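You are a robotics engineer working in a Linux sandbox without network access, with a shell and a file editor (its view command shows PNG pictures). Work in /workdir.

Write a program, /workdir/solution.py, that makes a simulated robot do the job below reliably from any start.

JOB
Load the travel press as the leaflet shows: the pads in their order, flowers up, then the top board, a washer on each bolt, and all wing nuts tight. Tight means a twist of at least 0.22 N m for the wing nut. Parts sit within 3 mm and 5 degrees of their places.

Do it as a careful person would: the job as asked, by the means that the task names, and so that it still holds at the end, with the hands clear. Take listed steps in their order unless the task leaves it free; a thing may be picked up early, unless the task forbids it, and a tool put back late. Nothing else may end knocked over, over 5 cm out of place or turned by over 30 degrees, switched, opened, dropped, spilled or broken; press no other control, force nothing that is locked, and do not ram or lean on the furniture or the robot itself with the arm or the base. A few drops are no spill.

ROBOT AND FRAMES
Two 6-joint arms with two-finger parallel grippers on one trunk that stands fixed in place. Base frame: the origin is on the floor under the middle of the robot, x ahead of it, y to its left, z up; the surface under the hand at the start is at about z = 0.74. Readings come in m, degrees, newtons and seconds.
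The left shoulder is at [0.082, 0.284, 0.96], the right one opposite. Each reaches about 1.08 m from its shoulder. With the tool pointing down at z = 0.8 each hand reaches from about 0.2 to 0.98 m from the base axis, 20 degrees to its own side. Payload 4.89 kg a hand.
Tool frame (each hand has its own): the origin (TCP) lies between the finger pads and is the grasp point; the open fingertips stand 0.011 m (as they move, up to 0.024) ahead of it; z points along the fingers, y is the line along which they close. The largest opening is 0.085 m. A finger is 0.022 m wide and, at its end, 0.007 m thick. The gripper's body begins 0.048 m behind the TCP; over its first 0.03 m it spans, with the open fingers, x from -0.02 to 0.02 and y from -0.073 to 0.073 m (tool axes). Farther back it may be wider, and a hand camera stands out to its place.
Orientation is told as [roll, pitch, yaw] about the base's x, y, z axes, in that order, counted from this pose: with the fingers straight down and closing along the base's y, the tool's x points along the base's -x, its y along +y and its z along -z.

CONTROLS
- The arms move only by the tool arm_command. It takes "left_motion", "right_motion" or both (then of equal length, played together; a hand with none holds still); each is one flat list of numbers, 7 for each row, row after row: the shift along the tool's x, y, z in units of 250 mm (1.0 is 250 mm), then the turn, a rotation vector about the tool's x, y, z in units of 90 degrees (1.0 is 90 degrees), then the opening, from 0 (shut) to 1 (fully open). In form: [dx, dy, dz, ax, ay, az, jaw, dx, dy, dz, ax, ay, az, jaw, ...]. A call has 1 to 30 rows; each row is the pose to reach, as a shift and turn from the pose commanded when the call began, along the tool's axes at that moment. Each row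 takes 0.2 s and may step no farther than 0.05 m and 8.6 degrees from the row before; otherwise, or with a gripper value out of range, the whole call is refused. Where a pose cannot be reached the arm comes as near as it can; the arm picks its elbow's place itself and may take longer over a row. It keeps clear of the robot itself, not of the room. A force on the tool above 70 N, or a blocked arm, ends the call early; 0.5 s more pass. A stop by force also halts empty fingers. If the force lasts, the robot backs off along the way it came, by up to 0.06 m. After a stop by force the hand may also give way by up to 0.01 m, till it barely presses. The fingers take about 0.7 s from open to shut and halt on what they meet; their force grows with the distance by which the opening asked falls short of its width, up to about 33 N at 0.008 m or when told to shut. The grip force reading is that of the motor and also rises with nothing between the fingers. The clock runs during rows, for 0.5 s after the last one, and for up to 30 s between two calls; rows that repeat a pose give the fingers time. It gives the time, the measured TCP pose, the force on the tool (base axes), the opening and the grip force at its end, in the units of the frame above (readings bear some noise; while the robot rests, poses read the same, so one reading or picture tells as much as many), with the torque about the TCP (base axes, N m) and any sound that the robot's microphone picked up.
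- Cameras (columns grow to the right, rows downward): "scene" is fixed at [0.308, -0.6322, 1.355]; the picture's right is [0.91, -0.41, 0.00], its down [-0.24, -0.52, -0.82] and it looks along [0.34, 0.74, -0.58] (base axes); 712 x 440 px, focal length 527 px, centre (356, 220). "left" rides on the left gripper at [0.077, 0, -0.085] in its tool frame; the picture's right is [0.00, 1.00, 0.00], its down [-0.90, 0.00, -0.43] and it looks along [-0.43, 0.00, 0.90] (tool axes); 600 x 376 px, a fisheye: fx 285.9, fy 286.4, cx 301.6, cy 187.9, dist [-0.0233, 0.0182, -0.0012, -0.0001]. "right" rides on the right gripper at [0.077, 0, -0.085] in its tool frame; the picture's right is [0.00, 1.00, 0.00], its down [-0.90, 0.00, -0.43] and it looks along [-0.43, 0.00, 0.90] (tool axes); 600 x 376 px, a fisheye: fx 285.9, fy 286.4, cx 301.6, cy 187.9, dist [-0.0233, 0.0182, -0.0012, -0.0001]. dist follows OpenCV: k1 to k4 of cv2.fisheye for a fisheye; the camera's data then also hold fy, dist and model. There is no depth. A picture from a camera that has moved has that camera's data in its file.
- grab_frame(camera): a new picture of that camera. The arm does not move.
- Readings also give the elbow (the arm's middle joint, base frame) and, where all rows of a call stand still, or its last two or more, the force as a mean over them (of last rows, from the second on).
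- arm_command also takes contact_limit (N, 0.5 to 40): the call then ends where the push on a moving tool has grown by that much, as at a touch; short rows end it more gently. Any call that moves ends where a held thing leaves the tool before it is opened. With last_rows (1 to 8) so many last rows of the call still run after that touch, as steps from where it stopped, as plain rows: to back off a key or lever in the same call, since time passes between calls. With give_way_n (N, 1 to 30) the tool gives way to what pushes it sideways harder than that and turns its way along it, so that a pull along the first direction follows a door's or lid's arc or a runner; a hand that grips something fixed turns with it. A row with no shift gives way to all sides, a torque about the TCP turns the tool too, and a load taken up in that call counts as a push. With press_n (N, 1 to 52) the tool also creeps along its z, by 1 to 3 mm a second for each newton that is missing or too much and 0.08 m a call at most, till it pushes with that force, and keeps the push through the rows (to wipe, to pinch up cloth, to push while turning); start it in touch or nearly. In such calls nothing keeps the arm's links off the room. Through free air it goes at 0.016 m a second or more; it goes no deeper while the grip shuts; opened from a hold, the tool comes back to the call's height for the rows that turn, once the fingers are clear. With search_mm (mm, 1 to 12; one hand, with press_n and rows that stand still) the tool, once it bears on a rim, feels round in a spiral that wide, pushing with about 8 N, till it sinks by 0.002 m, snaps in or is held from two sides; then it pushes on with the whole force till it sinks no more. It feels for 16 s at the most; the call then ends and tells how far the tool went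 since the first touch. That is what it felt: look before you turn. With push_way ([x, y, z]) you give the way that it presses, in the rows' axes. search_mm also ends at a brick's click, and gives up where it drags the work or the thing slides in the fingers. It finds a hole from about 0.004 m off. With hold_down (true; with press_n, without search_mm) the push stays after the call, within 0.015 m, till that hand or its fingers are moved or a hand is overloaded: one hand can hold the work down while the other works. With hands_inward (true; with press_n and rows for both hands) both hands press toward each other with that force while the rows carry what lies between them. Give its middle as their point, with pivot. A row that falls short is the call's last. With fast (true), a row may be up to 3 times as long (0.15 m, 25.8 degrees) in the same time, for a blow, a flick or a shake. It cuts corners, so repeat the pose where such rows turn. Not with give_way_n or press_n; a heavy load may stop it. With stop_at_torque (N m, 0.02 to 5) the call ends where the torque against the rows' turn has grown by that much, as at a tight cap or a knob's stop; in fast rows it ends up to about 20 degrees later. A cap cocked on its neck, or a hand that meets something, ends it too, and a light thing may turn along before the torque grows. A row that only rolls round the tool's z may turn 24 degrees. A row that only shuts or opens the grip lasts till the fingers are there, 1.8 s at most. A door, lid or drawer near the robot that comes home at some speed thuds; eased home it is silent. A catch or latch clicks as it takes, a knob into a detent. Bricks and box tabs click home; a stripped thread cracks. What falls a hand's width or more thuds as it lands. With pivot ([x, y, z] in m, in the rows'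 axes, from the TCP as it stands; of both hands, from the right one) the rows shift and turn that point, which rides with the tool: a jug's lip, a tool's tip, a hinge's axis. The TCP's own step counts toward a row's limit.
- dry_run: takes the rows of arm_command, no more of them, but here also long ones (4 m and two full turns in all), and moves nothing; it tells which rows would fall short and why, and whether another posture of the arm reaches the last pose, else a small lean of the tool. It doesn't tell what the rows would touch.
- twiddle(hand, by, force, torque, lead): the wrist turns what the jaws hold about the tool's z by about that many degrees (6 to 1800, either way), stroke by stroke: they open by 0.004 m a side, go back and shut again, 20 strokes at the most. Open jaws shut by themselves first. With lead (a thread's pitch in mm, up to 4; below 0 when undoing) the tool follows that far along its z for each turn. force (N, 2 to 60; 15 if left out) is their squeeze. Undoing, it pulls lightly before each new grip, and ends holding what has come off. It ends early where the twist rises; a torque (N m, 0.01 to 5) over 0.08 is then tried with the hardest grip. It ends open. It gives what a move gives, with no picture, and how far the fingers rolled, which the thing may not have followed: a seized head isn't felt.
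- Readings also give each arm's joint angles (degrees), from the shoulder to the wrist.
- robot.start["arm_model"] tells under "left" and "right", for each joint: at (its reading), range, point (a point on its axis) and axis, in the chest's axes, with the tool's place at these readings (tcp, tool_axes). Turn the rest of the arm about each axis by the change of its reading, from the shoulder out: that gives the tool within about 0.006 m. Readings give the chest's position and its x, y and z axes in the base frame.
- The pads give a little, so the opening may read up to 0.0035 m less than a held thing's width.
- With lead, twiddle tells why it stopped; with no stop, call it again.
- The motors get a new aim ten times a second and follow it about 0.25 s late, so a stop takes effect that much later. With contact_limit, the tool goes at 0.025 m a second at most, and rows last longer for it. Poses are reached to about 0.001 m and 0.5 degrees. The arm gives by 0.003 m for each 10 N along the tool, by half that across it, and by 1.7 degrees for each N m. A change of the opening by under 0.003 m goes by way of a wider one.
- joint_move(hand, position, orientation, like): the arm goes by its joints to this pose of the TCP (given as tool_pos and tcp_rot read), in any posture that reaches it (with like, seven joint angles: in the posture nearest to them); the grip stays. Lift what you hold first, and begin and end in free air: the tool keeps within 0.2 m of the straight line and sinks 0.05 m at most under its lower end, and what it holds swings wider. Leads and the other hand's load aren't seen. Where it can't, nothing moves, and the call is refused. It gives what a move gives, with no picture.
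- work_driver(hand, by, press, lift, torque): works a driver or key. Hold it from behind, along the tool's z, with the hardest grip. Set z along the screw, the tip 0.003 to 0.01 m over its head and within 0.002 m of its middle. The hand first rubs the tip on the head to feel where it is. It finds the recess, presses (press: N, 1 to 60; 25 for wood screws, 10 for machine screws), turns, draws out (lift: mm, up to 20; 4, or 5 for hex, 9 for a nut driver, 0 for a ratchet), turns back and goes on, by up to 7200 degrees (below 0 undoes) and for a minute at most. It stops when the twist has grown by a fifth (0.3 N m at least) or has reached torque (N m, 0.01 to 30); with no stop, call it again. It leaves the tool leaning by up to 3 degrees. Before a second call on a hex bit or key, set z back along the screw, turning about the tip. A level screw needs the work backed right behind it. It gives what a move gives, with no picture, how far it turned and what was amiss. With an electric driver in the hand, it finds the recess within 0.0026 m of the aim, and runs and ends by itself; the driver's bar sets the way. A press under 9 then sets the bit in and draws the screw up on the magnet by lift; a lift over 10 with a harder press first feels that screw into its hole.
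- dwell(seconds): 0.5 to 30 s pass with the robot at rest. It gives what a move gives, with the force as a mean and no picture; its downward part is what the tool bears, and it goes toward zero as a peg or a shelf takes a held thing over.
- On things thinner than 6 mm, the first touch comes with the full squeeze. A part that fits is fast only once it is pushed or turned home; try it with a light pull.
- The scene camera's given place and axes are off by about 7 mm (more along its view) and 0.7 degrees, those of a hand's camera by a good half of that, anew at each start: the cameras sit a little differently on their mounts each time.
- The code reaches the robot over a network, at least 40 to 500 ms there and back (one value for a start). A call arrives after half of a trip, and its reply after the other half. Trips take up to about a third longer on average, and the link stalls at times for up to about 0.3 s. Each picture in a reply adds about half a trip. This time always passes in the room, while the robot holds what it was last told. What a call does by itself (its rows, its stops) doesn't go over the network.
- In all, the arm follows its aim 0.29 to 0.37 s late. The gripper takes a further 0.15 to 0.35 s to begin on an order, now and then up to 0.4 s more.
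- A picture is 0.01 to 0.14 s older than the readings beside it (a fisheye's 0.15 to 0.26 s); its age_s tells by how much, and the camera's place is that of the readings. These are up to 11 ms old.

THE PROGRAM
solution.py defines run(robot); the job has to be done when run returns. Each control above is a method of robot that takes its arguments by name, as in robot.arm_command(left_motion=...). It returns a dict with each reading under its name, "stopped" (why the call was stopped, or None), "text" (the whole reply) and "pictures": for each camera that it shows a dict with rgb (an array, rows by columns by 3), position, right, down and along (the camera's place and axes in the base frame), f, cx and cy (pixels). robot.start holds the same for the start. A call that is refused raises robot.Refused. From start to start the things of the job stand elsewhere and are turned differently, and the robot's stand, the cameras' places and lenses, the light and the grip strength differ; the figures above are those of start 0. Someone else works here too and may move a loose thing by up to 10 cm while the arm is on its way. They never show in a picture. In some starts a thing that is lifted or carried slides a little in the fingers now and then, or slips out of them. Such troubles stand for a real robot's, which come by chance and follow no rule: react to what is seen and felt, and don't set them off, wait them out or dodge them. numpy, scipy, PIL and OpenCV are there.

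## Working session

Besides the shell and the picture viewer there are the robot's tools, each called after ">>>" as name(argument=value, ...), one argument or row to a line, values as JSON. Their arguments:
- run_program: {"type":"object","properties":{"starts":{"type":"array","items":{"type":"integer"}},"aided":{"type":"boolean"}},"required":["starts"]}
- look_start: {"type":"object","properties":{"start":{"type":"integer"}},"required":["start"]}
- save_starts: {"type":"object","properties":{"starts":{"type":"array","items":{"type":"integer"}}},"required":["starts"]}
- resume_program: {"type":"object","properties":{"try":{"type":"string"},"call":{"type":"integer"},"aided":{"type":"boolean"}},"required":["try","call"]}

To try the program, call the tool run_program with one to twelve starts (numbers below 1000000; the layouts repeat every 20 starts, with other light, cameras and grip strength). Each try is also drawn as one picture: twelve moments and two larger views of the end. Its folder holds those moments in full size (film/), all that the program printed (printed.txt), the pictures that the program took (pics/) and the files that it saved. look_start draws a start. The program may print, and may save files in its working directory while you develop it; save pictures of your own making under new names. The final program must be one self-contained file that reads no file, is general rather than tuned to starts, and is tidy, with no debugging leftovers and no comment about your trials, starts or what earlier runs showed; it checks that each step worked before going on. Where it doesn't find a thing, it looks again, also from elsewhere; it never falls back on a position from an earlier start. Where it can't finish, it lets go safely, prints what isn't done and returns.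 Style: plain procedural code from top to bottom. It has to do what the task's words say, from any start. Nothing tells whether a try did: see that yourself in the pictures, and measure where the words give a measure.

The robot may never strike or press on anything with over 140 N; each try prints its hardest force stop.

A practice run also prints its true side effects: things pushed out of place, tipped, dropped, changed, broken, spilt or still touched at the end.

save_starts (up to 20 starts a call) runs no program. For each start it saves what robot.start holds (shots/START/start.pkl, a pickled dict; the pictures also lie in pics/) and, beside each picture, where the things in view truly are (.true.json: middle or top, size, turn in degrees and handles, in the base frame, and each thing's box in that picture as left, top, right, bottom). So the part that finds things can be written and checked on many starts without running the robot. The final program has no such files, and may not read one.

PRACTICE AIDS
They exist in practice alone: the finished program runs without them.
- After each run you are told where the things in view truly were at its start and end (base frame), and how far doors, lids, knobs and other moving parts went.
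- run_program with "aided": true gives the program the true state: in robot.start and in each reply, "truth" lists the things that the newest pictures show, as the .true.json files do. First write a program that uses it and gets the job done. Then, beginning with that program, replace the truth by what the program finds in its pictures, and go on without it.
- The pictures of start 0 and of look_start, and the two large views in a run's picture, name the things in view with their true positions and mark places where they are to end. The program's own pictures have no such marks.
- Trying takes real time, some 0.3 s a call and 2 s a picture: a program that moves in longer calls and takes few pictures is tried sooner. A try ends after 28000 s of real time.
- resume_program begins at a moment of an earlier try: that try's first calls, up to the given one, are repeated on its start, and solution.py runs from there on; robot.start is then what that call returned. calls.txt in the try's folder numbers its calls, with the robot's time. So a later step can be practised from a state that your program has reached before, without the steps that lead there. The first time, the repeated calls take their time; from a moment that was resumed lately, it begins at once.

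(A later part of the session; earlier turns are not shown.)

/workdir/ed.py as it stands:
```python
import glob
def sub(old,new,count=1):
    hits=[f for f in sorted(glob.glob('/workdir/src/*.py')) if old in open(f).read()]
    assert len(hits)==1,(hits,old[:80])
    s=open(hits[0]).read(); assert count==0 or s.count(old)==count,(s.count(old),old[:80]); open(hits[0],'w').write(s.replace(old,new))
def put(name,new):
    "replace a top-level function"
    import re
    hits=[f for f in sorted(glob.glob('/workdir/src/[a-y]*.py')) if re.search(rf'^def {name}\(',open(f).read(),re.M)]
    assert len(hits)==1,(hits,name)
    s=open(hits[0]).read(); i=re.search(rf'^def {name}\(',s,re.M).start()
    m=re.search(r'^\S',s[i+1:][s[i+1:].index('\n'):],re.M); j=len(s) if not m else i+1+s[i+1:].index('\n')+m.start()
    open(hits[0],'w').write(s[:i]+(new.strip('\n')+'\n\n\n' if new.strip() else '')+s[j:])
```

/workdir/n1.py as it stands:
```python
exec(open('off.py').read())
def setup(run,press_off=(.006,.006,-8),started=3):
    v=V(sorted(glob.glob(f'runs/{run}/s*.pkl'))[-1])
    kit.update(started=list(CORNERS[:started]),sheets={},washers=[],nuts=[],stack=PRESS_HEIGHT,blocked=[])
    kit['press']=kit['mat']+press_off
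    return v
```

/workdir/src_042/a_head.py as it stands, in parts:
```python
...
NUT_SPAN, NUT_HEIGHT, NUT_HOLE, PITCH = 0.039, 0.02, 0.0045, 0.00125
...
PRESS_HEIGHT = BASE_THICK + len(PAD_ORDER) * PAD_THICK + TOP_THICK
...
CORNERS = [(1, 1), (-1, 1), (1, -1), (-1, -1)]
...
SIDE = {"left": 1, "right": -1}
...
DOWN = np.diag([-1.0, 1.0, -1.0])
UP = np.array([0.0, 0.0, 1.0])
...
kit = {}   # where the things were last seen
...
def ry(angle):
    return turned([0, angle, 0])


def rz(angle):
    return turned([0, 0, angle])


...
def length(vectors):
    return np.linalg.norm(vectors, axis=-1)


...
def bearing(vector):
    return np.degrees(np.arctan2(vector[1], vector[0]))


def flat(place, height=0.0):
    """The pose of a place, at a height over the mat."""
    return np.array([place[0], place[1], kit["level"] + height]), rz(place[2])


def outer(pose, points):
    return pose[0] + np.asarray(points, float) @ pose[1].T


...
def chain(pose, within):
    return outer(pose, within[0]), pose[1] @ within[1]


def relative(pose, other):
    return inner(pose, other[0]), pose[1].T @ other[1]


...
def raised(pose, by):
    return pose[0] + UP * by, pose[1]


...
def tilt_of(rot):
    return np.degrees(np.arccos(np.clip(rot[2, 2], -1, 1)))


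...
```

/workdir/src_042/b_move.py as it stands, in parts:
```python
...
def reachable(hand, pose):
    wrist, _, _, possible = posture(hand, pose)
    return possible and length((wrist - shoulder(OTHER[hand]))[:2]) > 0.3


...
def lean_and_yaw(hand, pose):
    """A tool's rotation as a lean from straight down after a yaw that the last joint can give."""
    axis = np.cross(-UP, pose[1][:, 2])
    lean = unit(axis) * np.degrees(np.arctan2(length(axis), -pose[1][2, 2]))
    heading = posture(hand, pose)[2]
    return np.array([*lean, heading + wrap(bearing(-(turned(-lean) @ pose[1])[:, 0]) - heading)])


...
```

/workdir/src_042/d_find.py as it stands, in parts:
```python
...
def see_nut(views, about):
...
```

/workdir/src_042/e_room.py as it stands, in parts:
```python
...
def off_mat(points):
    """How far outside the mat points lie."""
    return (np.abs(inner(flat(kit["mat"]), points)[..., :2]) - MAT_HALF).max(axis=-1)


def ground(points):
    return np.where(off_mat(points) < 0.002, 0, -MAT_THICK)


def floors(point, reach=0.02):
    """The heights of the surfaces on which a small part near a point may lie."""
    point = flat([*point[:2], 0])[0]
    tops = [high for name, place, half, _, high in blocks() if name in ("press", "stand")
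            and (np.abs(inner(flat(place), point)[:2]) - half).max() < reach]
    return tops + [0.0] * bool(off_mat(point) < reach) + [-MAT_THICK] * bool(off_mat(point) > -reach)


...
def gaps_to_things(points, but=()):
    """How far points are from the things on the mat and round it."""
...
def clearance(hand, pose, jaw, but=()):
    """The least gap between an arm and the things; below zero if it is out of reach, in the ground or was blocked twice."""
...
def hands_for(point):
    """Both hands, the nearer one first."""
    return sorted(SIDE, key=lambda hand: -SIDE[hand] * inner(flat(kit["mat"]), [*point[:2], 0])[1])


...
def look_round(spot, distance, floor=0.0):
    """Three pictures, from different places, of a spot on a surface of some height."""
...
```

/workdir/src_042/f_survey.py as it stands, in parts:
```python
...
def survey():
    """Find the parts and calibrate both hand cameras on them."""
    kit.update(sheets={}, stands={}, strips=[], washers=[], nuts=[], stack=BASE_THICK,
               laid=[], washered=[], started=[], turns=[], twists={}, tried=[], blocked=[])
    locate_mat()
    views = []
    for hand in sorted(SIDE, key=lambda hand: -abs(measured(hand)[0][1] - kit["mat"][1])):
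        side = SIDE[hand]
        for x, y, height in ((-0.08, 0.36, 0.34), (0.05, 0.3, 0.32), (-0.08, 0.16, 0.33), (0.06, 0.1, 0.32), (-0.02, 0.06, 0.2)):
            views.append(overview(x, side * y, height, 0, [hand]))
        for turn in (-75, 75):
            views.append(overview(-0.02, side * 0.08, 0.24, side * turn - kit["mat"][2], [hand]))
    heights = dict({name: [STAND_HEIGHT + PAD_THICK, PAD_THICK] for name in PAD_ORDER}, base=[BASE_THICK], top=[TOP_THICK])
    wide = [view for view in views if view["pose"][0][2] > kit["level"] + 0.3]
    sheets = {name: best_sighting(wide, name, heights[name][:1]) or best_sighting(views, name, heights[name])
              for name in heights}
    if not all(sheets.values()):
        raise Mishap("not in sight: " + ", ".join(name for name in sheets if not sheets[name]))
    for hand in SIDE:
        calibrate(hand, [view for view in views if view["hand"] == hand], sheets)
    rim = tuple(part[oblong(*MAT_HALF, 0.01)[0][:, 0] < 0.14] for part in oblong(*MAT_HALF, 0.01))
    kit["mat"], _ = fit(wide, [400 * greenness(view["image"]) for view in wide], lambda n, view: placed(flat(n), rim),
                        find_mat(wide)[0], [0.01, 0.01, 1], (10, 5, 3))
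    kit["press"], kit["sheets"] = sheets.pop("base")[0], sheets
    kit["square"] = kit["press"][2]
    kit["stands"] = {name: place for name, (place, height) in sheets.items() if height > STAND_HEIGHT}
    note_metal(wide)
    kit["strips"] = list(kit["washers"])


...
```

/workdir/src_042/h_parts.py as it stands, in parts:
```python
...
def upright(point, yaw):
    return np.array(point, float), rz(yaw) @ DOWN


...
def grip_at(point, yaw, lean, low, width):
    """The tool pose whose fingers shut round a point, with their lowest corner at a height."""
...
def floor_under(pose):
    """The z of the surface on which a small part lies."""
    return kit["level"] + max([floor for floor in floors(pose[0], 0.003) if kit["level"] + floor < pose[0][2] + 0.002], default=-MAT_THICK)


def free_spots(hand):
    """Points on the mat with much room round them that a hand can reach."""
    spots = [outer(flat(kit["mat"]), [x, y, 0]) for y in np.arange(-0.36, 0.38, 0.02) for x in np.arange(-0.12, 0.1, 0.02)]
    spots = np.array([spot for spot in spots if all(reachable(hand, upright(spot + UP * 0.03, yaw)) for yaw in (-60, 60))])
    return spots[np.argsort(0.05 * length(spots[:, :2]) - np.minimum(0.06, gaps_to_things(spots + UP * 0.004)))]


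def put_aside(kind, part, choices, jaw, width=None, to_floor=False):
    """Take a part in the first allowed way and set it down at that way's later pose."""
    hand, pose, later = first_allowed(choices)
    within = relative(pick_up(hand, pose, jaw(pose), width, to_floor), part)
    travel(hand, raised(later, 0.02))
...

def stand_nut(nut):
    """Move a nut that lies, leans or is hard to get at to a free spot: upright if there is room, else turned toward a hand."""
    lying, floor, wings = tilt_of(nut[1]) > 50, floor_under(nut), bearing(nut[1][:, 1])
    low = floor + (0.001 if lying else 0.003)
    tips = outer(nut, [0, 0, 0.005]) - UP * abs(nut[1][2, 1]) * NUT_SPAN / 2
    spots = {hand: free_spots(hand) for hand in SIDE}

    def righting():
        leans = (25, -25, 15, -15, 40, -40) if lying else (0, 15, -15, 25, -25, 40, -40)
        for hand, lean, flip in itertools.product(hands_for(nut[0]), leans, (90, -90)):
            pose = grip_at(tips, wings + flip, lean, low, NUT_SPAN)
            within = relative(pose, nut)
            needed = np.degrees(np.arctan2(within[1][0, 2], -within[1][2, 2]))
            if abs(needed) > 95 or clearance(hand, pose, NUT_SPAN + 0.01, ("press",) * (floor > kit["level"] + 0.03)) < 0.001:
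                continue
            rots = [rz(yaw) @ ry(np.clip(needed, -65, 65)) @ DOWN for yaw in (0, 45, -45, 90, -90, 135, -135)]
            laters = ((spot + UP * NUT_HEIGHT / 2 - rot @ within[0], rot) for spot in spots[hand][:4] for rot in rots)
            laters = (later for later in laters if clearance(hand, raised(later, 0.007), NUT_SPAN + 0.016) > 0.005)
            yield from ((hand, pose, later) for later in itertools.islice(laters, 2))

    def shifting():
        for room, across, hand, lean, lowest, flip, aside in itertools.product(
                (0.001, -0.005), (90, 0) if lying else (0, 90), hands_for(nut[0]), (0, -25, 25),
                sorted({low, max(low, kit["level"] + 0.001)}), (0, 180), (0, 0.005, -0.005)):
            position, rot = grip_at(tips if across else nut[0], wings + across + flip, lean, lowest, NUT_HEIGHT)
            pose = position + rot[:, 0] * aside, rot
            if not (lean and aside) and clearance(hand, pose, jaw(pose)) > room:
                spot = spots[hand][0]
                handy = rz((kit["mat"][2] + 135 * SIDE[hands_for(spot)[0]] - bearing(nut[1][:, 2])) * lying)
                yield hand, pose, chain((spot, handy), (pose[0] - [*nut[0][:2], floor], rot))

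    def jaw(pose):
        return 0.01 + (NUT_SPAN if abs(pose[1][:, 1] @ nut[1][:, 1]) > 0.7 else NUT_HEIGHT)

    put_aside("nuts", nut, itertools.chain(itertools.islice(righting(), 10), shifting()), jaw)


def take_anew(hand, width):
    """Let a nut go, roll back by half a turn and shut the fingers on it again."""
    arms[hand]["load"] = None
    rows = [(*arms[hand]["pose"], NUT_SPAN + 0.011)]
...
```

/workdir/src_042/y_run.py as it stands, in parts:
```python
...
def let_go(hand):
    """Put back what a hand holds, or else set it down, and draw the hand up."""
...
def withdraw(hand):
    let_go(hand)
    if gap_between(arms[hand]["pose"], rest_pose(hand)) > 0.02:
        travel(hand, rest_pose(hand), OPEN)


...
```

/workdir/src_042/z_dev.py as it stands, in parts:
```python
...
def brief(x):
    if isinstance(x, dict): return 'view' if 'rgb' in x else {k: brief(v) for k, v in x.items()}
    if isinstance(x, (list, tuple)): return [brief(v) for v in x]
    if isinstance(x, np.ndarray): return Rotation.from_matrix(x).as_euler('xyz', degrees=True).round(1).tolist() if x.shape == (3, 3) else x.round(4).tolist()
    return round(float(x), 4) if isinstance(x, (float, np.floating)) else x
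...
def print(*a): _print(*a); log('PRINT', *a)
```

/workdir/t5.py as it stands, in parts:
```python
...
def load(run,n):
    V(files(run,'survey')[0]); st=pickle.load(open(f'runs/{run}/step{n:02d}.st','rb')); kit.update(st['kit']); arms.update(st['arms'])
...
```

View /workdir/v/pm.png

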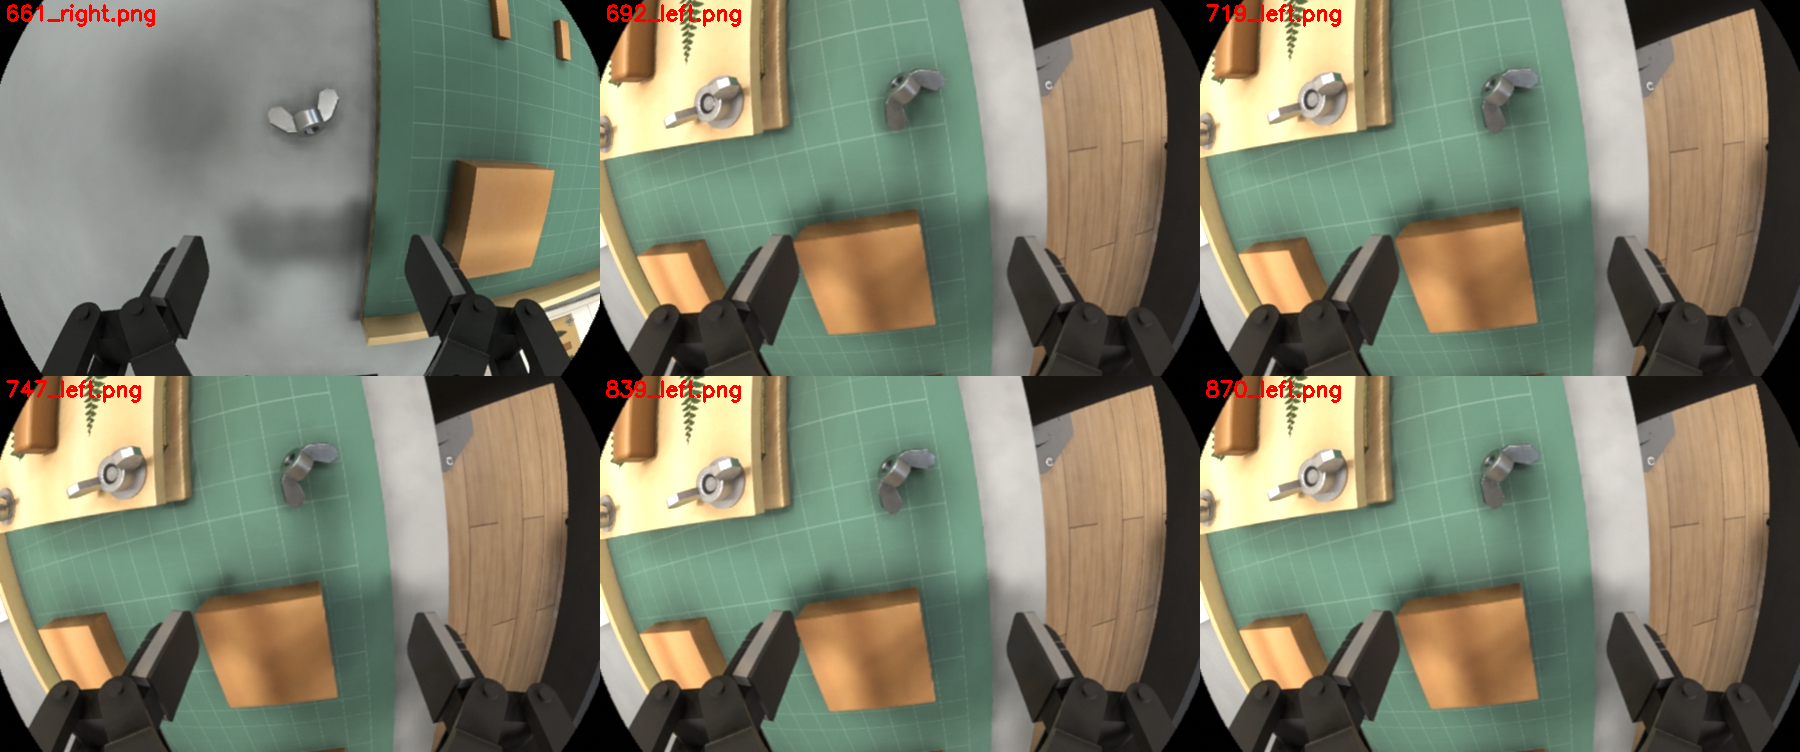

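```bash
cd /workdir && python - <<'EOF'
from ed import *
put('free_spots','''
def free_spots(hand):
    """Points on the mat, well apart and with much room round them, that a hand can reach."""
    spots = [outer(flat(kit["mat"]), [x, y, 0]) for y in np.arange(-0.36, 0.38, 0.02) for x in np.arange(-0.12, 0.1, 0.02)]
    spots = np.array([spot for spot in spots if all(reachable(hand, upright(spot + UP * 0.03, yaw)) for yaw in (-60, 60))])
    room, chosen = np.minimum(0.06, gaps_to_things(spots + UP * 0.004)), []
    for spot in spots[np.argsort(0.05 * length(spots[:, :2] - [0, 0.15 * SIDE[hand]]) - room)]:
        if all(length(spot - other) > 0.07 for other in chosen):
            chosen.append(spot)
    return chosen[:6]
''')
put('stand_nut','''
def stand_nut(nut):
    """Move a nut that lies, leans or is hard to get at to a free spot: upright if there is room, else to where there will be."""
    lying, floor, wings = tilt_of(nut[1]) > 50, floor_under(nut), bearing(nut[1][:, 1])
    low = floor + (0.001 if lying else 0.003)
    tips = outer(nut, [0, 0, 0.005]) - UP * abs(nut[1][2, 1]) * NUT_SPAN / 2
    here = np.array([*nut[0][:2], floor]), rz(bearing(nut[1][:, 2]))
    spots = {hand: free_spots(hand) for hand in SIDE}
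    kit["lain"].append(here[0])

    def righting(there):
        leans = (25, -25, 15, -15, 40, -40) if lying else (0, 15, -15, 25, -25, 40, -40)
        for hand, lean, flip in itertools.product(hands_for(there[0]), leans, (90, -90)):
            grip = grip_at(tips, wings + flip, lean, low, NUT_SPAN)
            within, pose = relative(grip, nut), chain(there, relative(here, grip))
            needed = np.degrees(np.arctan2(within[1][0, 2], -within[1][2, 2]))
            if abs(needed) > 95 or clearance(hand, pose, NUT_SPAN + 0.01, ("press",) * (there[0][2] > kit["level"] + 0.03)) < 0.001:
                continue
            rots = [rz(yaw) @ ry(np.clip(needed, -65, 65)) @ DOWN for yaw in (0, 45, -45, 90, -90, 135, -135)]
            laters = ((spot + UP * NUT_HEIGHT / 2 - rot @ within[0], rot) for spot in spots[hand] for rot in rots)
            laters = (later for later in laters if clearance(hand, raised(later, 0.007), NUT_SPAN + 0.016) > 0.005)
            yield from ((hand, pose, later) for later in itertools.islice(laters, 4))

    def better_spot(hand):
        untried = sorted(spots[hand], key=lambda spot: (length(kit["lain"] - spot) < 0.04).sum())
        theres = [(spot, rz(kit["mat"][2] + heading * SIDE[hands_for(spot)[0]])) for spot in untried for heading in (135, 90, 45, 180)]
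        return next((there for there in theres if any(righting(there))), theres[0]) if lying else (untried[0], here[1])

    def shifting():
        goals = {hand: better_spot(hand) for hand in SIDE}
        for room, across, hand, lean, lowest, flip, aside in itertools.product(
                (0.001, -0.005), (90, 0) if lying else (0, 90), hands_for(nut[0]), (0, -25, 25),
                sorted({low, max(low, kit["level"] + 0.001)}), (0, 180), (0, 0.005, -0.005)):
            position, rot = grip_at(tips if across else nut[0], wings + across + flip, lean, lowest, NUT_HEIGHT)
            pose = position + rot[:, 0] * aside, rot
            if not (lean and aside) and clearance(hand, pose, jaw(pose)) > room:
                yield hand, pose, chain(goals[hand], relative(here, pose))

    def jaw(pose):
        return 0.01 + (NUT_SPAN if abs(pose[1][:, 1] @ nut[1][:, 1]) > 0.7 else NUT_HEIGHT)

    put_aside("nuts", nut, itertools.chain(itertools.islice(righting(here), 14), shifting()), jaw)
''')
sub("tried=[], blocked=[])","tried=[], blocked=[], lain=[])")
EOF
python - <<'EOF'
import glob,pickle,numpy as np
kits={}
for f in sorted(glob.glob('/workdir/runs/0[23]*_start*/step*.st')):
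    n=int(f.split('start')[1].split('/')[0])%20
    try: st=pickle.load(open(f,'rb'))
    except Exception: continue
    k=st['kit']
    if len(k.get('stands',{}))==5 and len(k.get('strips',[]))>=3: kits[n]={x:k[x] for x in ('mat','stands','strips','level')}
print(sorted(kits)); 
for n in sorted(kits): print(n,np.round(kits[n]['mat'],2),end='; ')
pickle.dump(kits,open('/workdir/kits.pkl','wb'))
EOF
cat > n2.txt <<'EOF'
def trial(k,rng,first):
    kit.update(copy.deepcopy(k)); kit.update(started=list(CORNERS[:3]),sheets={},washers=[],nuts=[],stack=PRESS_HEIGHT,blocked=[],lain=[])
    kit['press']=kit['mat']+(.006,.006,-8*rng.random())
    while True:
        p=outer(flat(kit['mat']),[rng.uniform(-.2,.12),rng.uniform(-.46,.12),0.004])
        if gaps_to_things(p)>.022 and abs(off_mat(p))>.022: break
    nut=(np.array([*p[:2],kit['level']+ground(p)+.007]),rz(rng.uniform(0,360))@ry(92)@rz(17))
    out=[(nut[0][:2]*1000).round().astype(int).tolist(),round(bearing(nut[1][:,2]))]; box={}
    def pa(kind,part,choices,jaw,*a): box['c']=first(choices)
    globals()['put_aside']=pa
    for i in range(5):
        try: stand_nut(nut)
        except (Mishap,StopIteration) as e: return 9,out+['none']
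        h,pose,later=box['c']; nut=chain(later,relative(pose,nut)); out+=[h[0],(nut[0][:2]*1000).round().astype(int).tolist(),round(tilt_of(nut[1])),round(lean_and_yaw(h,later)[3])]
        if tilt_of(nut[1])<40: return i+1,out
    return 8,out
EOF
nproc; cat > n2.py <<'EOF'
exec(open('n1.py').read()); import copy,collections
setup('039_start212'); exec(open('n2.txt').read())
kits=pickle.load(open('kits.pkl','rb'))
def job(n):
    rng=np.random.default_rng(n); t=time.process_time(); r=[trial(kits[n],rng,next) for _ in range(12)]
    return n,np.round(kits[n]['mat'],2),dict(collections.Counter(x[0] for x in r)),round((time.process_time()-t)/12,1),[x for x in r if x[0]>2][:2],r[0]
from multiprocessing import Pool
for x in Pool(4).map(job,sorted(kits)): print(*x)
EOF
time OMP_NUM_THREADS=1 python n2.py
```

```text
[0, 1, 2, 3, 4, 5, 6, 7, 8, 9, 10, 11, 12, 13, 14, 15, 16, 17, 18, 19]
0 [ 0.65  0.12 -0.02]; 1 [ 0.6   0.12 -0.01]; 2 [0.55 0.07 0.01]; 3 [ 0.6   0.02 -0.01]; 4 [ 0.6   0.17 -0.03]; 5 [0.5  0.02 0.02]; 6 [0.55 0.02 0.07]; 7 [0.6  0.02 0.  ]; 8 [0.6  0.02 0.01]; 9 [ 0.55  0.12 -0.01]; 10 [0.65 0.07 0.02]; 11 [ 0.65  0.02 -0.01]; 12 [ 0.5   0.12 -0.02]; 13 [ 0.69  0.09 45.07]; 14 [0.55 0.12 0.02]; 15 [ 0.5   0.12 -0.  ]; 16 [0.55 0.17 0.02]; 17 [0.55 0.12 0.05]; 18 [ 0.5  -0.03  0.  ]; 19 [ 0.6   0.17 -0.02]; 2
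multiprocessing.pool.RemoteTraceback: 
"""
Traceback (most recent call last):
  File "/workdir/n2.py", line 5, in job
    rng=np.random.default_rng(n); t=time.process_time(); r=[trial(kits[n],rng,next) for _ in range(12)]
                                                            ~~~~~^^^^^^^^^^^^^^^^^^
  File "<string>", line 12, in trial
  File "sol", line 1638, in stand_nut
  File "<string>", line 9, in pa
  File "sol", line 1613, in righting
TypeError: can't multiply sequence by non-int of type 'numpy.bool'
"""

The above exception was the direct cause of the following exception:

Traceback (most recent call last):
  File "/workdir/n2.py", line 8, in <module>
    for x in Pool(4).map(job,sorted(kits)): print(*x)
             ~~~~~~~~~~~^^^^^^^^^^^^^^^^^^
TypeError: can't multiply sequence by non-int of type 'numpy.bool'

real	0m2.257s
user	0m3.524s
sys	0m0.131s
```

```bash
cd /workdir && python - <<'EOF'
from ed import *
sub('''            if abs(needed) > 95 or clearance(hand, pose, NUT_SPAN + 0.01, ("press",) * (there[0][2] > kit["level"] + 0.03)) < 0.001:
''','''            if abs(needed) > 95 or clearance(hand, pose, NUT_SPAN + 0.01, under) < 0.001:
''')
sub('''        for hand, lean, flip in itertools.product(hands_for(there[0]), leans, (90, -90)):
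''','''        under = ("press",) if there[0][2] > kit["level"] + 0.03 else ()
        for hand, lean, flip in itertools.product(hands_for(there[0]), leans, (90, -90)):
''')
EOF
sed -i 's/Pool(4)/Pool(2)/; s/range(12)\]/range(8)]/; s/)\/12,1/)\/8,1/' n2.py; time OMP_NUM_THREADS=1 timeout 200 python n2.py
```

```text
0 [ 0.65  0.12 -0.02] {1: 5, 2: 3} 0.6 [] (1, [[458, 132], -31, 'r', [693, -40], 2, -45])
1 [ 0.6   0.12 -0.01] {1: 5, 2: 3} 0.5 [] (1, [[412, 97], -166, 'r', [623, -40], 2, -45])
2 [0.55 0.07 0.01] {2: 3, 1: 5} 0.5 [] (2, [[448, 82], 33, 'l', [433, 150], 92, 134, 'l', [433, 150], 2, -135])
3 [ 0.6   0.02 -0.01] {1: 6, 2: 2} 0.5 [] (1, [[478, 25], -150, 'l', [483, 0], 2, -135])
4 [ 0.6   0.17 -0.03] {2: 2, 1: 6} 0.5 [] (2, [[567, 276], 29, 'l', [483, 250], 92, 44, 'l', [483, 250], 2, -135])
5 [0.5  0.02 0.02] {1: 6, 2: 2} 0.5 [] (1, [[561, -141], 103, 'r', [523, -160], 12, -45])
6 [0.55 0.02 0.07] {2: 3, 1: 5} 0.5 [] (2, [[472, 133], -132, 'l', [433, 100], 92, -136, 'l', [433, 100], 2, -135])
7 [0.6  0.02 0.  ] {1: 5, 2: 3} 0.5 [] (1, [[475, -266], -46, 'r', [623, -160], 2, -45])
8 [0.6  0.02 0.01] {1: 6, 2: 2} 0.4 [] (1, [[522, -378], 172, 'r', [483, 0], 2, 135])
9 [ 0.55  0.12 -0.01] {1: 4, 2: 4} 0.6 [] (1, [[444, 10], -80, 'r', [573, -120], 2, 45])
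10 [0.65 0.07 0.02] {1: 8} 0.3 [] (1, [[519, 91], 54, 'l', [533, 150], 2, -135])
11 [ 0.65  0.02 -0.01] {2: 2, 1: 6} 0.4 [] (2, [[613, -91], 10, 'r', [533, 0], 92, -46, 'r', [533, 0], 2, 135])
12 [ 0.5   0.12 -0.02] {1: 7, 2: 1} 0.4 [] (1, [[376, 49], 41, 'l', [383, 200], 2, -135])
13 [ 0.69  0.09 45.07] {1: 5, 9: 1, 2: 2} 0.5 [(9, [[1091, -143], -144, 'none'])] (1, [[841, 86], 1, 'l', [554, 58], 12, -90])
14 [0.55 0.12 0.02] {1: 5, 2: 3} 0.5 [] (1, [[582, -69], -154, 'r', [573, -20], 2, -45])
15 [ 0.5   0.12 -0.  ] {1: 7, 2: 1} 0.4 [] (1, [[564, -140], 16, 'r', [383, 200], 1, 45])
16 [0.55 0.17 0.02] {2: 3, 1: 5} 0.5 [] (2, [[464, 71], 8, 'r', [573, -70], 92, 44, 'r', [573, -70], 2, 45])
17 [0.55 0.12 0.05] {1: 8} 0.4 [] (1, [[358, -192], -143, 'l', [433, 200], 12, -135])
18 [ 0.5  -0.03  0.  ] {2: 3, 1: 5} 0.5 [] (2, [[483, -116], -152, 'r', [383, 50], 92, -136, 'l', [383, 50], 2, -135])
19 [ 0.6   0.17 -0.02] {1: 8} 0.3 [] (1, [[601, -39], 159, 'r', [623, 10], 2, -45])
real	0m42.111s
user	1m16.542s
sys	0m0.104s
```

```bash
cd /workdir && python - <<'EOF'
s=f"KITS=pickle.loads({open('kits.pkl','rb').read()!r})\n"+open('n2.txt').read()+'''
_run=run
def run(robot):
    global LAST
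    T=[t for t in robot.start['truth'] if 'wing' in t['name'] and t['centre'][2]<.7485]
    if not T:
        LAST=0; _run(robot); LAST=99
        for h in SIDE: withdraw(h)
        g=[t for t in robot.start['truth'] if 'green' in t['name']][0]['centre']
        group=(12,18,5,9,16) if g[0]<.6 else (13,11,4,0,6)
        for n in group:
            rng=np.random.default_rng(n+50)
            for _ in range(6):
                c=DEV['calls']; print(n,*trial(KITS[n],rng,first_allowed),DEV['calls']-c)
        return
    LAST=1; _run(robot); LAST=99
    about=np.array(T[0]['centre'])
    for _ in range(3):
        s,nut=see_nut(look_round(about,.16,max(floors(about))),about)
        print('nut',round(s,2),brief(nut[0]),round(tilt_of(nut[1])))
        if tilt_of(nut[1])<8 or s<.38: break
        for k in ('nuts','washers'): kit[k]=[s for s in kit[k] if length((s-nut[0])[:2])>.025]
        try: stand_nut(nut); about=kit['nuts'].pop(0)
        except Mishap as e: print(e); [let_go(h) for h in SIDE]
'''
open('x_p5.py','w').write(s)
EOF
python mk.py extra=x_p5.py
```

```text
1961 lines
unused: ['__doc__']
```

>>> run_program(
  starts=[312,309,213,318,311],
  aided=true,
)

```text
start 312: the program ran to its end; ended at 189 s after 112 calls; force stops 0; side effects: none; picture: runs/043_start312/film.png
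truly, at the start (base frame, m): green blotting pad middle [0.577, 0.3, 0.775], turned -87.0 degrees; yellow blotting pad middle [0.42, 0.455, 0.775], turned -94.0 degrees; pink blotting pad middle [0.577, 0.455, 0.775], turned -88.0 degrees; blue blotting pad middle [0.42, 0.3, 0.775], turned -92.0 degrees; white blotting pad middle [0.577, -0.215, 0.775], turned -86.0 degrees; travel press top middle [0.57, -0.055, 0.765], turned -90.0 degrees; washer middle [0.448, -0.02, 0.758], turned -90.0 degrees; washer middle [0.448, -0.086, 0.758], turned -90.0 degrees; washer middle [0.448, -0.152, 0.758], turned -90.0 degrees; washer middle [0.448, -0.218, 0.758], turned -90.0 degrees; wing nut middle [0.344, 0.022, 0.759], turned 158.0 degrees; wing nut middle [0.343, 0.107, 0.759], turned -109.0 degrees; wing nut middle [0.534, -0.325, 0.747], turned -3.0 degrees; wing nut middle [0.502, -0.238, 0.759], turned -110.0 degrees; travel press work board middle [0.502, 0.12, 0.756], turned -90.0 degrees; travel press base middle [0.502, 0.12, 0.777], turned -90.0 degrees
truly, at the end (base frame, m): green blotting pad middle [0.577, 0.3, 0.775], turned -87.0 degrees; yellow blotting pad middle [0.42, 0.455, 0.775], turned -94.0 degrees; pink blotting pad middle [0.577, 0.455, 0.775], turned -88.0 degrees; blue blotting pad middle [0.42, 0.3, 0.775], turned -92.0 degrees; white blotting pad middle [0.577, -0.215, 0.775], turned -86.0 degrees; travel press top middle [0.57, -0.055, 0.765], turned -90.0 degrees; washer middle [0.448, -0.02, 0.758], turned -90.0 degrees; washer middle [0.448, -0.086, 0.758], turned -90.0 degrees; washer middle [0.448, -0.152, 0.758], turned -90.0 degrees; washer middle [0.448, -0.218, 0.758], turned -90.0 degrees; wing nut middle [0.344, 0.022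, 0.759], turned 158.0 degrees; wing nut middle [0.343, 0.107, 0.759], turned -109.0 degrees; wing nut middle [0.383, -0.214, 0.759], turned 2.0 degrees; wing nut middle [0.502, -0.238, 0.759], turned -110.0 degrees; travel press base middle [0.502, 0.12, 0.777], turned -90.0 degrees; travel press work board middle [0.502, 0.12, 0.756], turned -90.0 degrees
The press is loaded. Its nuts bore  N m.
nut 0.59 [0.5346, -0.3251, 0.7479] 93
the part slipped
nut 0.52 [0.5225, -0.3285, 0.7467] 116
nut 0.58 [0.3838, -0.2135, 0.7586] 1

start 309: the program ran to its end; ended at 201 s after 119 calls; force stops 0; side effects: none; picture: runs/043_start309/film.png
truly, at the start (base frame, m): green blotting pad middle [0.627, 0.3, 0.775], turned -87.0 degrees; yellow blotting pad middle [0.47, 0.455, 0.775], turned -94.0 degrees; pink blotting pad middle [0.627, 0.455, 0.775], turned -88.0 degrees; blue blotting pad middle [0.47, 0.3, 0.775], turned -92.0 degrees; white blotting pad middle [0.627, -0.215, 0.775], turned -86.0 degrees; travel press top middle [0.62, -0.055, 0.765], turned -90.0 degrees; washer middle [0.498, -0.02, 0.758], turned -90.0 degrees; washer middle [0.498, -0.086, 0.758], turned -90.0 degrees; washer middle [0.498, -0.152, 0.758], turned -90.0 degrees; washer middle [0.498, -0.218, 0.758], turned -90.0 degrees; wing nut middle [0.441, 0.207, 0.759], turned -72.0 degrees; wing nut middle [0.639, -0.319, 0.747], turned -39.0 degrees; wing nut middle [0.442, -0.189, 0.759], turned -49.0 degrees; wing nut middle [0.443, -0.316, 0.75], turned 3.0 degrees; travel press work board middle [0.552, 0.12, 0.756], turned -90.0 degrees; travel press base middle [0.552, 0.12, 0.777], turned -90.0 degrees
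truly, at the end (base frame, m): green blotting pad middle [0.627, 0.3, 0.775], turned -87.0 degrees; yellow blotting pad middle [0.47, 0.455, 0.775], turned -94.0 degrees; pink blotting pad middle [0.627, 0.455, 0.775], turned -88.0 degrees; blue blotting pad middle [0.47, 0.3, 0.775], turned -92.0 degrees; white blotting pad middle [0.627, -0.215, 0.775], turned -86.0 degrees; travel press top middle [0.62, -0.055, 0.765], turned -90.0 degrees; washer middle [0.498, -0.02, 0.758], turned -90.0 degrees; washer middle [0.498, -0.086, 0.758], turned -90.0 degrees; washer middle [0.498, -0.152, 0.758], turned -90.0 degrees; washer middle [0.498, -0.218, 0.758], turned -90.0 degrees; wing nut middle [0.441, 0.207, 0.759], turned -72.0 degrees; wing nut middle [0.444, -0.08, 0.759], turned 161.0 degrees; wing nut middle [0.442, -0.189, 0.759], turned -49.0 degrees; wing nut middle [0.443, -0.316, 0.75], turned 3.0 degrees; travel press work board middle [0.552, 0.12, 0.756], turned -90.0 degrees; travel press base middle [0.552, 0.12, 0.777], turned -90.0 degrees
The press is loaded. Its nuts bore  N m.
nut 0.56 [0.6395, -0.3188, 0.7474] 92
nut 0.56 [0.4226, -0.0754, 0.7561] 91
nut 0.49 [0.4444, -0.0798, 0.7588] 5

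start 213: the program ran to its end; ended at 214 s after 100 calls; force stops 0; side effects: none; picture: runs/043_start213/film.png
truly, at the start (base frame, m): green blotting pad middle [0.62, 0.267, 0.775], turned -42.0 degrees; yellow blotting pad middle [0.4, 0.265, 0.775], turned -49.0 degrees; pink blotting pad middle [0.511, 0.376, 0.775], turned -43.0 degrees; blue blotting pad middle [0.509, 0.156, 0.775], turned -47.0 degrees; white blotting pad middle [0.984, -0.098, 0.775], turned -41.0 degrees; travel press top middle [0.866, 0.011, 0.765], turned -45.0 degrees; washer middle [0.755, -0.051, 0.758], turned -45.0 degrees; washer middle [0.802, -0.098, 0.758], turned -45.0 degrees; washer middle [0.849, -0.144, 0.758], turned -45.0 degrees; washer middle [0.895, -0.191, 0.758], turned -45.0 degrees; wing nut middle [0.895, -0.303, 0.759], turned -52.0 degrees; wing nut middle [1.012, -0.212, 0.75], turned 45.0 degrees; wing nut middle [0.74, -0.213, 0.747], turned -71.0 degrees; wing nut middle [0.931, -0.228, 0.759], turned 144.0 degrees; travel press work board middle [0.694, 0.086, 0.756], turned -45.0 degrees; travel press base middle [0.694, 0.086, 0.777], turned -45.0 degrees
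truly, at the end (base frame, m): green blotting pad middle [0.62, 0.267, 0.775], turned -42.0 degrees; yellow blotting pad middle [0.4, 0.265, 0.775], turned -49.0 degrees; pink blotting pad middle [0.511, 0.376, 0.775], turned -43.0 degrees; blue blotting pad middle [0.509, 0.156, 0.775], turned -47.0 degrees; white blotting pad middle [0.984, -0.098, 0.775], turned -41.0 degrees; travel press top middle [0.866, 0.011, 0.765], turned -45.0 degrees; washer middle [0.755, -0.051, 0.758], turned -45.0 degrees; washer middle [0.802, -0.098, 0.758], turned -45.0 degrees; washer middle [0.849, -0.144, 0.758], turned -45.0 degrees; washer middle [0.895, -0.191, 0.758], turned -45.0 degrees; wing nut middle [0.895, -0.303, 0.759], turned -52.0 degrees; wing nut middle [1.012, -0.212, 0.75], turned 45.0 degrees; wing nut middle [0.568, 0.043, 0.759], turned 99.0 degrees; wing nut middle [0.931, -0.228, 0.759], turned 144.0 degrees; travel press base middle [0.694, 0.086, 0.777], turned -45.0 degrees; travel press work board middle [0.694, 0.086, 0.756], turned -45.0 degrees
The press is loaded. Its nuts bore  N m.
nut 0.54 [0.7404, -0.2123, 0.7469] 92
nut 0.54 [0.5679, 0.0433, 0.7591] 0

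start 318: the program crashed; ended at 0 s after 0 calls; force stops 0; side effects: none; picture: runs/043_start318/film.png
truly, at the start (base frame, m): green blotting pad middle [0.577, 0.15, 0.775], turned -87.0 degrees; yellow blotting pad middle [0.42, 0.305, 0.775], turned -94.0 degrees; pink blotting pad middle [0.577, 0.305, 0.775], turned -88.0 degrees; blue blotting pad middle [0.42, 0.15, 0.775], turned -92.0 degrees; white blotting pad middle [0.577, -0.365, 0.775], turned -86.0 degrees; travel press top middle [0.57, -0.205, 0.765], turned -90.0 degrees; washer middle [0.448, -0.17, 0.758], turned -90.0 degrees; washer middle [0.448, -0.236, 0.758], turned -90.0 degrees; washer middle [0.448, -0.302, 0.758], turned -90.0 degrees; washer middle [0.448, -0.368, 0.758], turned -90.0 degrees; wing nut middle [0.309, -0.343, 0.75], turned 76.0 degrees; wing nut middle [0.399, 0.005, 0.759], turned 136.0 degrees; wing nut middle [0.325, -0.149, 0.75], turned -8.0 degrees; wing nut middle [0.5, -0.463, 0.752], turned -81.0 degrees; travel press leaflet middle [0.781, 0.006, 0.873], turned -90.0 degrees; travel press work board middle [0.502, -0.03, 0.756], turned -90.0 degrees
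truly, at the end (base frame, m): green blotting pad middle [0.577, 0.15, 0.775], turned -87.0 degrees; yellow blotting pad middle [0.42, 0.305, 0.775], turned -94.0 degrees; pink blotting pad middle [0.577, 0.305, 0.775], turned -88.0 degrees; blue blotting pad middle [0.42, 0.15, 0.775], turned -92.0 degrees; white blotting pad middle [0.577, -0.365, 0.775], turned -86.0 degrees; travel press top middle [0.57, -0.205, 0.765], turned -90.0 degrees; washer middle [0.448, -0.17, 0.758], turned -90.0 degrees; washer middle [0.448, -0.236, 0.758], turned -90.0 degrees; washer middle [0.448, -0.302, 0.758], turned -90.0 degrees; washer middle [0.448, -0.368, 0.758], turned -90.0 degrees; wing nut middle [0.309, -0.343, 0.75], turned 76.0 degrees; wing nut middle [0.399, 0.005, 0.759], turned 136.0 degrees; wing nut middle [0.325, -0.149, 0.75], turned -8.0 degrees; wing nut middle [0.5, -0.463, 0.752], turned -81.0 degrees; travel press leaflet middle [0.781, 0.006, 0.873], turned -90.0 degrees; travel press work board middle [0.502, -0.03, 0.756], turned -90.0 degrees
Traceback (most recent call last):
  File "solution.py", line 1943, in run
    LAST=0; _run(robot); LAST=99
            ~~~~^^^^^^^
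  File "solution.py", line 1849, in run
    print("The press is loaded. Its nuts bore", ", ".join(f"{twist:.2f}" for twist in kit["twists"].values()), "N m.")
                                                                                      ~~~^^^^^^^^^^
KeyError: 'twists'

start 311: the program crashed; ended at 0 s after 0 calls; force stops 0; side effects: none; picture: runs/043_start311/film.png
truly, at the start (base frame, m): green blotting pad middle [0.727, 0.2, 0.775], turned -87.0 degrees; yellow blotting pad middle [0.57, 0.355, 0.775], turned -94.0 degrees; pink blotting pad middle [0.727, 0.355, 0.775], turned -88.0 degrees; blue blotting pad middle [0.57, 0.2, 0.775], turned -92.0 degrees; white blotting pad middle [0.727, -0.315, 0.775], turned -86.0 degrees; travel press top middle [0.72, -0.155, 0.765], turned -90.0 degrees; washer middle [0.598, -0.12, 0.758], turned -90.0 degrees; washer middle [0.598, -0.186, 0.758], turned -90.0 degrees; washer middle [0.598, -0.252, 0.758], turned -90.0 degrees; washer middle [0.598, -0.318, 0.758], turned -90.0 degrees; wing nut middle [0.493, 0.12, 0.759], turned 64.0 degrees; wing nut middle [0.51, -0.069, 0.759], turned -1.0 degrees; wing nut middle [0.495, 0.029, 0.759], turned -179.0 degrees; wing nut middle [0.451, -0.373, 0.75], turned 99.0 degrees; travel press work board middle [0.652, 0.02, 0.756], turned -90.0 degrees; travel press base middle [0.652, 0.02, 0.777], turned -90.0 degrees
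truly, at the end (base frame, m): green blotting pad middle [0.727, 0.2, 0.775], turned -87.0 degrees; yellow blotting pad middle [0.57, 0.355, 0.775], turned -94.0 degrees; pink blotting pad middle [0.727, 0.355, 0.775], turned -88.0 degrees; blue blotting pad middle [0.57, 0.2, 0.775], turned -92.0 degrees; white blotting pad middle [0.727, -0.315, 0.775], turned -86.0 degrees; travel press top middle [0.72, -0.155, 0.765], turned -90.0 degrees; washer middle [0.598, -0.12, 0.758], turned -90.0 degrees; washer middle [0.598, -0.186, 0.758], turned -90.0 degrees; washer middle [0.598, -0.252, 0.758], turned -90.0 degrees; washer middle [0.598, -0.318, 0.758], turned -90.0 degrees; wing nut middle [0.493, 0.12, 0.759], turned 64.0 degrees; wing nut middle [0.51, -0.069, 0.759], turned -1.0 degrees; wing nut middle [0.495, 0.029, 0.759], turned -179.0 degrees; wing nut middle [0.451, -0.373, 0.75], turned 99.0 degrees; travel press work board middle [0.652, 0.02, 0.756], turned -90.0 degrees; travel press base middle [0.652, 0.02, 0.777], turned -90.0 degrees
Traceback (most recent call last):
  File "solution.py", line 1943, in run
    LAST=0; _run(robot); LAST=99
            ~~~~^^^^^^^
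  File "solution.py", line 1849, in run
    print("The press is loaded. Its nuts bore", ", ".join(f"{twist:.2f}" for twist in kit["twists"].values()), "N m.")
                                                                                      ~~~^^^^^^^^^^
KeyError: 'twists'
```

```bash
cd /workdir && sed -i 's/LAST=0; _run(robot)/kit["twists"]={}; LAST=0; _run(robot)/' x_p5.py && python mk.py extra=x_p5.py; for r in 312 309 213; do echo == $r; grep "grasp\|see_nut\|PRINT\|put_aside/sink\|release\|pick_up [lr]\|put_aside/travel" runs/043_start$r/log.txt | cut -c1-260; done
```

```text
1961 lines
unused: ['__doc__']
== 312
PRINT The press is loaded. Its nuts bore  N m.
   = see_nut [0.5878, [[0.5346, -0.3251, 0.7479], [99.5, 73.4, 6.2]]]  6.4s
PRINT nut 0.59 [0.5346, -0.3251, 0.7479] 93
76 128.3 stand_nut/put_aside/pick_up/grasp r [535.7,-334.4,771.0] [0.2,-25.0,86.2] [2.6,-1.9,13.6] T 0.03 o 25.6 38.6  | wing[531,-325,749]-5,90
77 129.7 stand_nut/put_aside/pick_up r [534.9,-334.1,781.1] [0.1,-25.0,86.2] [0.5,-0.4,-1.1] T 0.03 o 0.0 26.4 >> stopped in row 4 (right hand): the held thing left the tool; the commanded pose is now the measured one | wing[522,-329,746]-46,118
PRINT the part slipped
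   = see_nut [0.5165, [[0.5225, -0.3285, 0.7467], [178.3, 63.9, 42.0]]]  6.7s
PRINT nut 0.52 [0.5225, -0.3285, 0.7467] 116
95 162.2 stand_nut/put_aside/pick_up/grasp r [517.0,-333.8,766.2] [0.0,-24.9,43.6] [0.5,0.4,0.0] T 0.02 o 38.9 38.6  | wing[522,-329,747]-46,117
96 163.8 stand_nut/put_aside/pick_up r [516.9,-333.9,796.3] [0.0,-24.9,43.5] [0.3,0.2,-1.2] T -0.01 o 38.9 38.6  | wing[522,-329,777]-46,117
97 169.0 stand_nut/put_aside/travel/steer r [382.7,-199.7,785.7] [-0.3,64.9,89.9] [0.1,-0.2,0.2] T 0.03 o 38.9 38.3  | wing[383,-219,778]1,27
98 171.8 stand_nut/put_aside/sink r [383.6,-200.3,769.1] [-0.3,65.0,89.9] [-0.9,-0.3,1.9] T 0.0 o 38.9 38.5 >> TOUCH | wing[384,-220,762]1,27
99 173.4 stand_nut/put_aside/release r [383.6,-200.3,769.1] [-0.3,64.9,89.9] [-0.1,0.3,-0.4] T 0.0 o 54.9 0.1  | wing[383,-214,759]2,0
   = see_nut [0.5842, [[0.3838, -0.2135, 0.7586], [0.7, 0.1, 91.2]]]  6.8s
PRINT nut 0.58 [0.3838, -0.2135, 0.7586] 1
== 309
PRINT The press is loaded. Its nuts bore  N m.
   = see_nut [0.5631, [[0.6395, -0.3188, 0.7474], [-96.7, 76.2, 133.8]]]  12.5s
PRINT nut 0.56 [0.6395, -0.3188, 0.7474] 92
79 134.7 stand_nut/put_aside/pick_up/grasp r [630.3,-331.2,767.5] [0.1,40.1,-129.4] [-0.6,-1.2,4.5] T 0.0 o 9.6 33.6  | wing[654,-318,753]-22,37
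80 136.2 stand_nut/put_aside/pick_up r [629.9,-330.1,796.2] [-0.1,40.0,-129.5] [-0.2,-0.2,-0.5] T -0.04 o 9.6 33.7  | wing[653,-317,781]-22,37
81 143.1 stand_nut/put_aside/travel/steer r [419.2,-92.4,795.3] [0.1,-51.6,44.9] [0.1,0.4,-0.7] T 0.0 o 9.6 34.2  | wing[424,-74,770]101,81
82 144.0 stand_nut/put_aside/travel/steer r [419.2,-92.2,793.9] [0.1,-51.6,44.9] [-0.1,0.1,0.2] T 0.03 o 9.6 34.1  | wing[424,-74,769]101,81
83 146.2 stand_nut/put_aside/sink r [419.0,-93.5,782.8] [0.1,-51.6,44.9] [0.3,0.2,0.0] T 0.01 o 9.6 33.6 >> TOUCH | wing[423,-76,758]101,82
84 147.5 stand_nut/put_aside/release r [419.0,-93.5,782.8] [0.1,-51.6,44.9] [-0.2,-0.3,-0.9] T -0.01 o 25.9 0.0  | wing[422,-76,756]100,90
   = see_nut [0.5584, [[0.4226, -0.0754, 0.7561], [93.8, 75.0, -74.8]]]  6.8s
PRINT nut 0.56 [0.4226, -0.0754, 0.7561] 91
102 176.2 stand_nut/put_aside/pick_up/grasp r [414.0,-75.9,779.1] [0.2,-25.2,11.4] [-0.4,4.0,9.2] T 0.0 o 14.6 34.2  | wing[423,-74,769]74,100
103 177.8 stand_nut/put_aside/pick_up r [415.0,-77.2,804.9] [-0.2,-24.9,11.5] [0.0,-0.6,-2.2] T -0.03 o 14.6 34.1  | wing[423,-75,794]74,99
104 182.8 stand_nut/put_aside/travel/steer r [452.1,-80.6,787.7] [0.1,65.0,0.1] [-0.6,0.2,-0.3] T 0.01 o 14.6 33.7  | wing[442,-80,779]160,10
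105 185.6 stand_nut/put_aside/sink r [452.6,-80.2,771.4] [0.1,64.9,0.1] [-0.3,-0.1,0.1] T -0.02 o 14.6 33.5 >> TOUCH | wing[442,-80,763]160,10
106 186.9 stand_nut/put_aside/release r [452.6,-80.1,771.4] [0.1,64.9,0.1] [0.1,0.2,1.3] T 0.02 o 30.3 0.1  | wing[444,-80,759]161,0
   = see_nut [0.4885, [[0.4444, -0.0798, 0.7588], [5.1, 0.8, -110.1]]]  6.6s
PRINT nut 0.49 [0.4444, -0.0798, 0.7588] 5
== 213
PRINT The press is loaded. Its nuts bore  N m.
   = see_nut [0.5442, [[0.7404, -0.2123, 0.7469], [-97.9, 74.3, 101.7]]]  6.8s
PRINT nut 0.54 [0.7404, -0.2123, 0.7469] 92
80 172.2 stand_nut/put_aside/pick_up/grasp r [731.9,-215.3,766.6] [0.0,-25.0,19.9] [0.1,-0.8,2.2] T 0.02 o 14.0 35.8 >> stopped in row 1 (right hand): the held thing left the tool; the commanded pose is now the measured one | wing[748,-209,755]-134,56
81 173.6 stand_nut/put_aside/pick_up/grasp r [732.2,-215.7,766.6] [0.1,-25.0,19.9] [-0.9,1.8,1.9] T -0.01 o 14.0 35.5  | wing[749,-210,755]-134,56
82 175.5 stand_nut/put_aside/pick_up r [732.7,-215.4,795.7] [0.0,-25.0,19.9] [-0.1,-0.2,0.0] T -0.01 o 14.0 35.6  | wing[749,-209,784]-134,56
83 182.8 stand_nut/put_aside/travel/steer r [594.6,-12.4,884.5] [28.2,50.9,-59.2] [0.6,-0.1,-0.4] T 0.03 o 14.0 35.4  | wing[599,-4,866]120,26
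84 186.2 stand_nut/put_aside/travel/steer r [568.2,24.4,787.1] [0.3,65.1,-89.9] [0.4,0.0,-0.9] T 0.0 o 14.0 35.9  | wing[568,36,769]107,34
85 188.5 stand_nut/put_aside/sink r [567.3,24.8,779.4] [0.3,65.2,-89.9] [0.5,-0.7,-0.1] T 0.02 o 14.0 35.9 >> TOUCH | wing[567,36,762]107,34
86 190.4 stand_nut/put_aside/release r [567.3,24.8,779.4] [0.3,65.1,-89.9] [0.6,-0.4,0.4] T -0.02 o 30.0 0.1  | wing[568,43,759]99,0
   = see_nut [0.5443, [[0.5679, 0.0433, 0.7591], [-0.3, -0.0, 9.1]]]  6.3s
PRINT nut 0.54 [0.5679, 0.0433, 0.7591] 0
```

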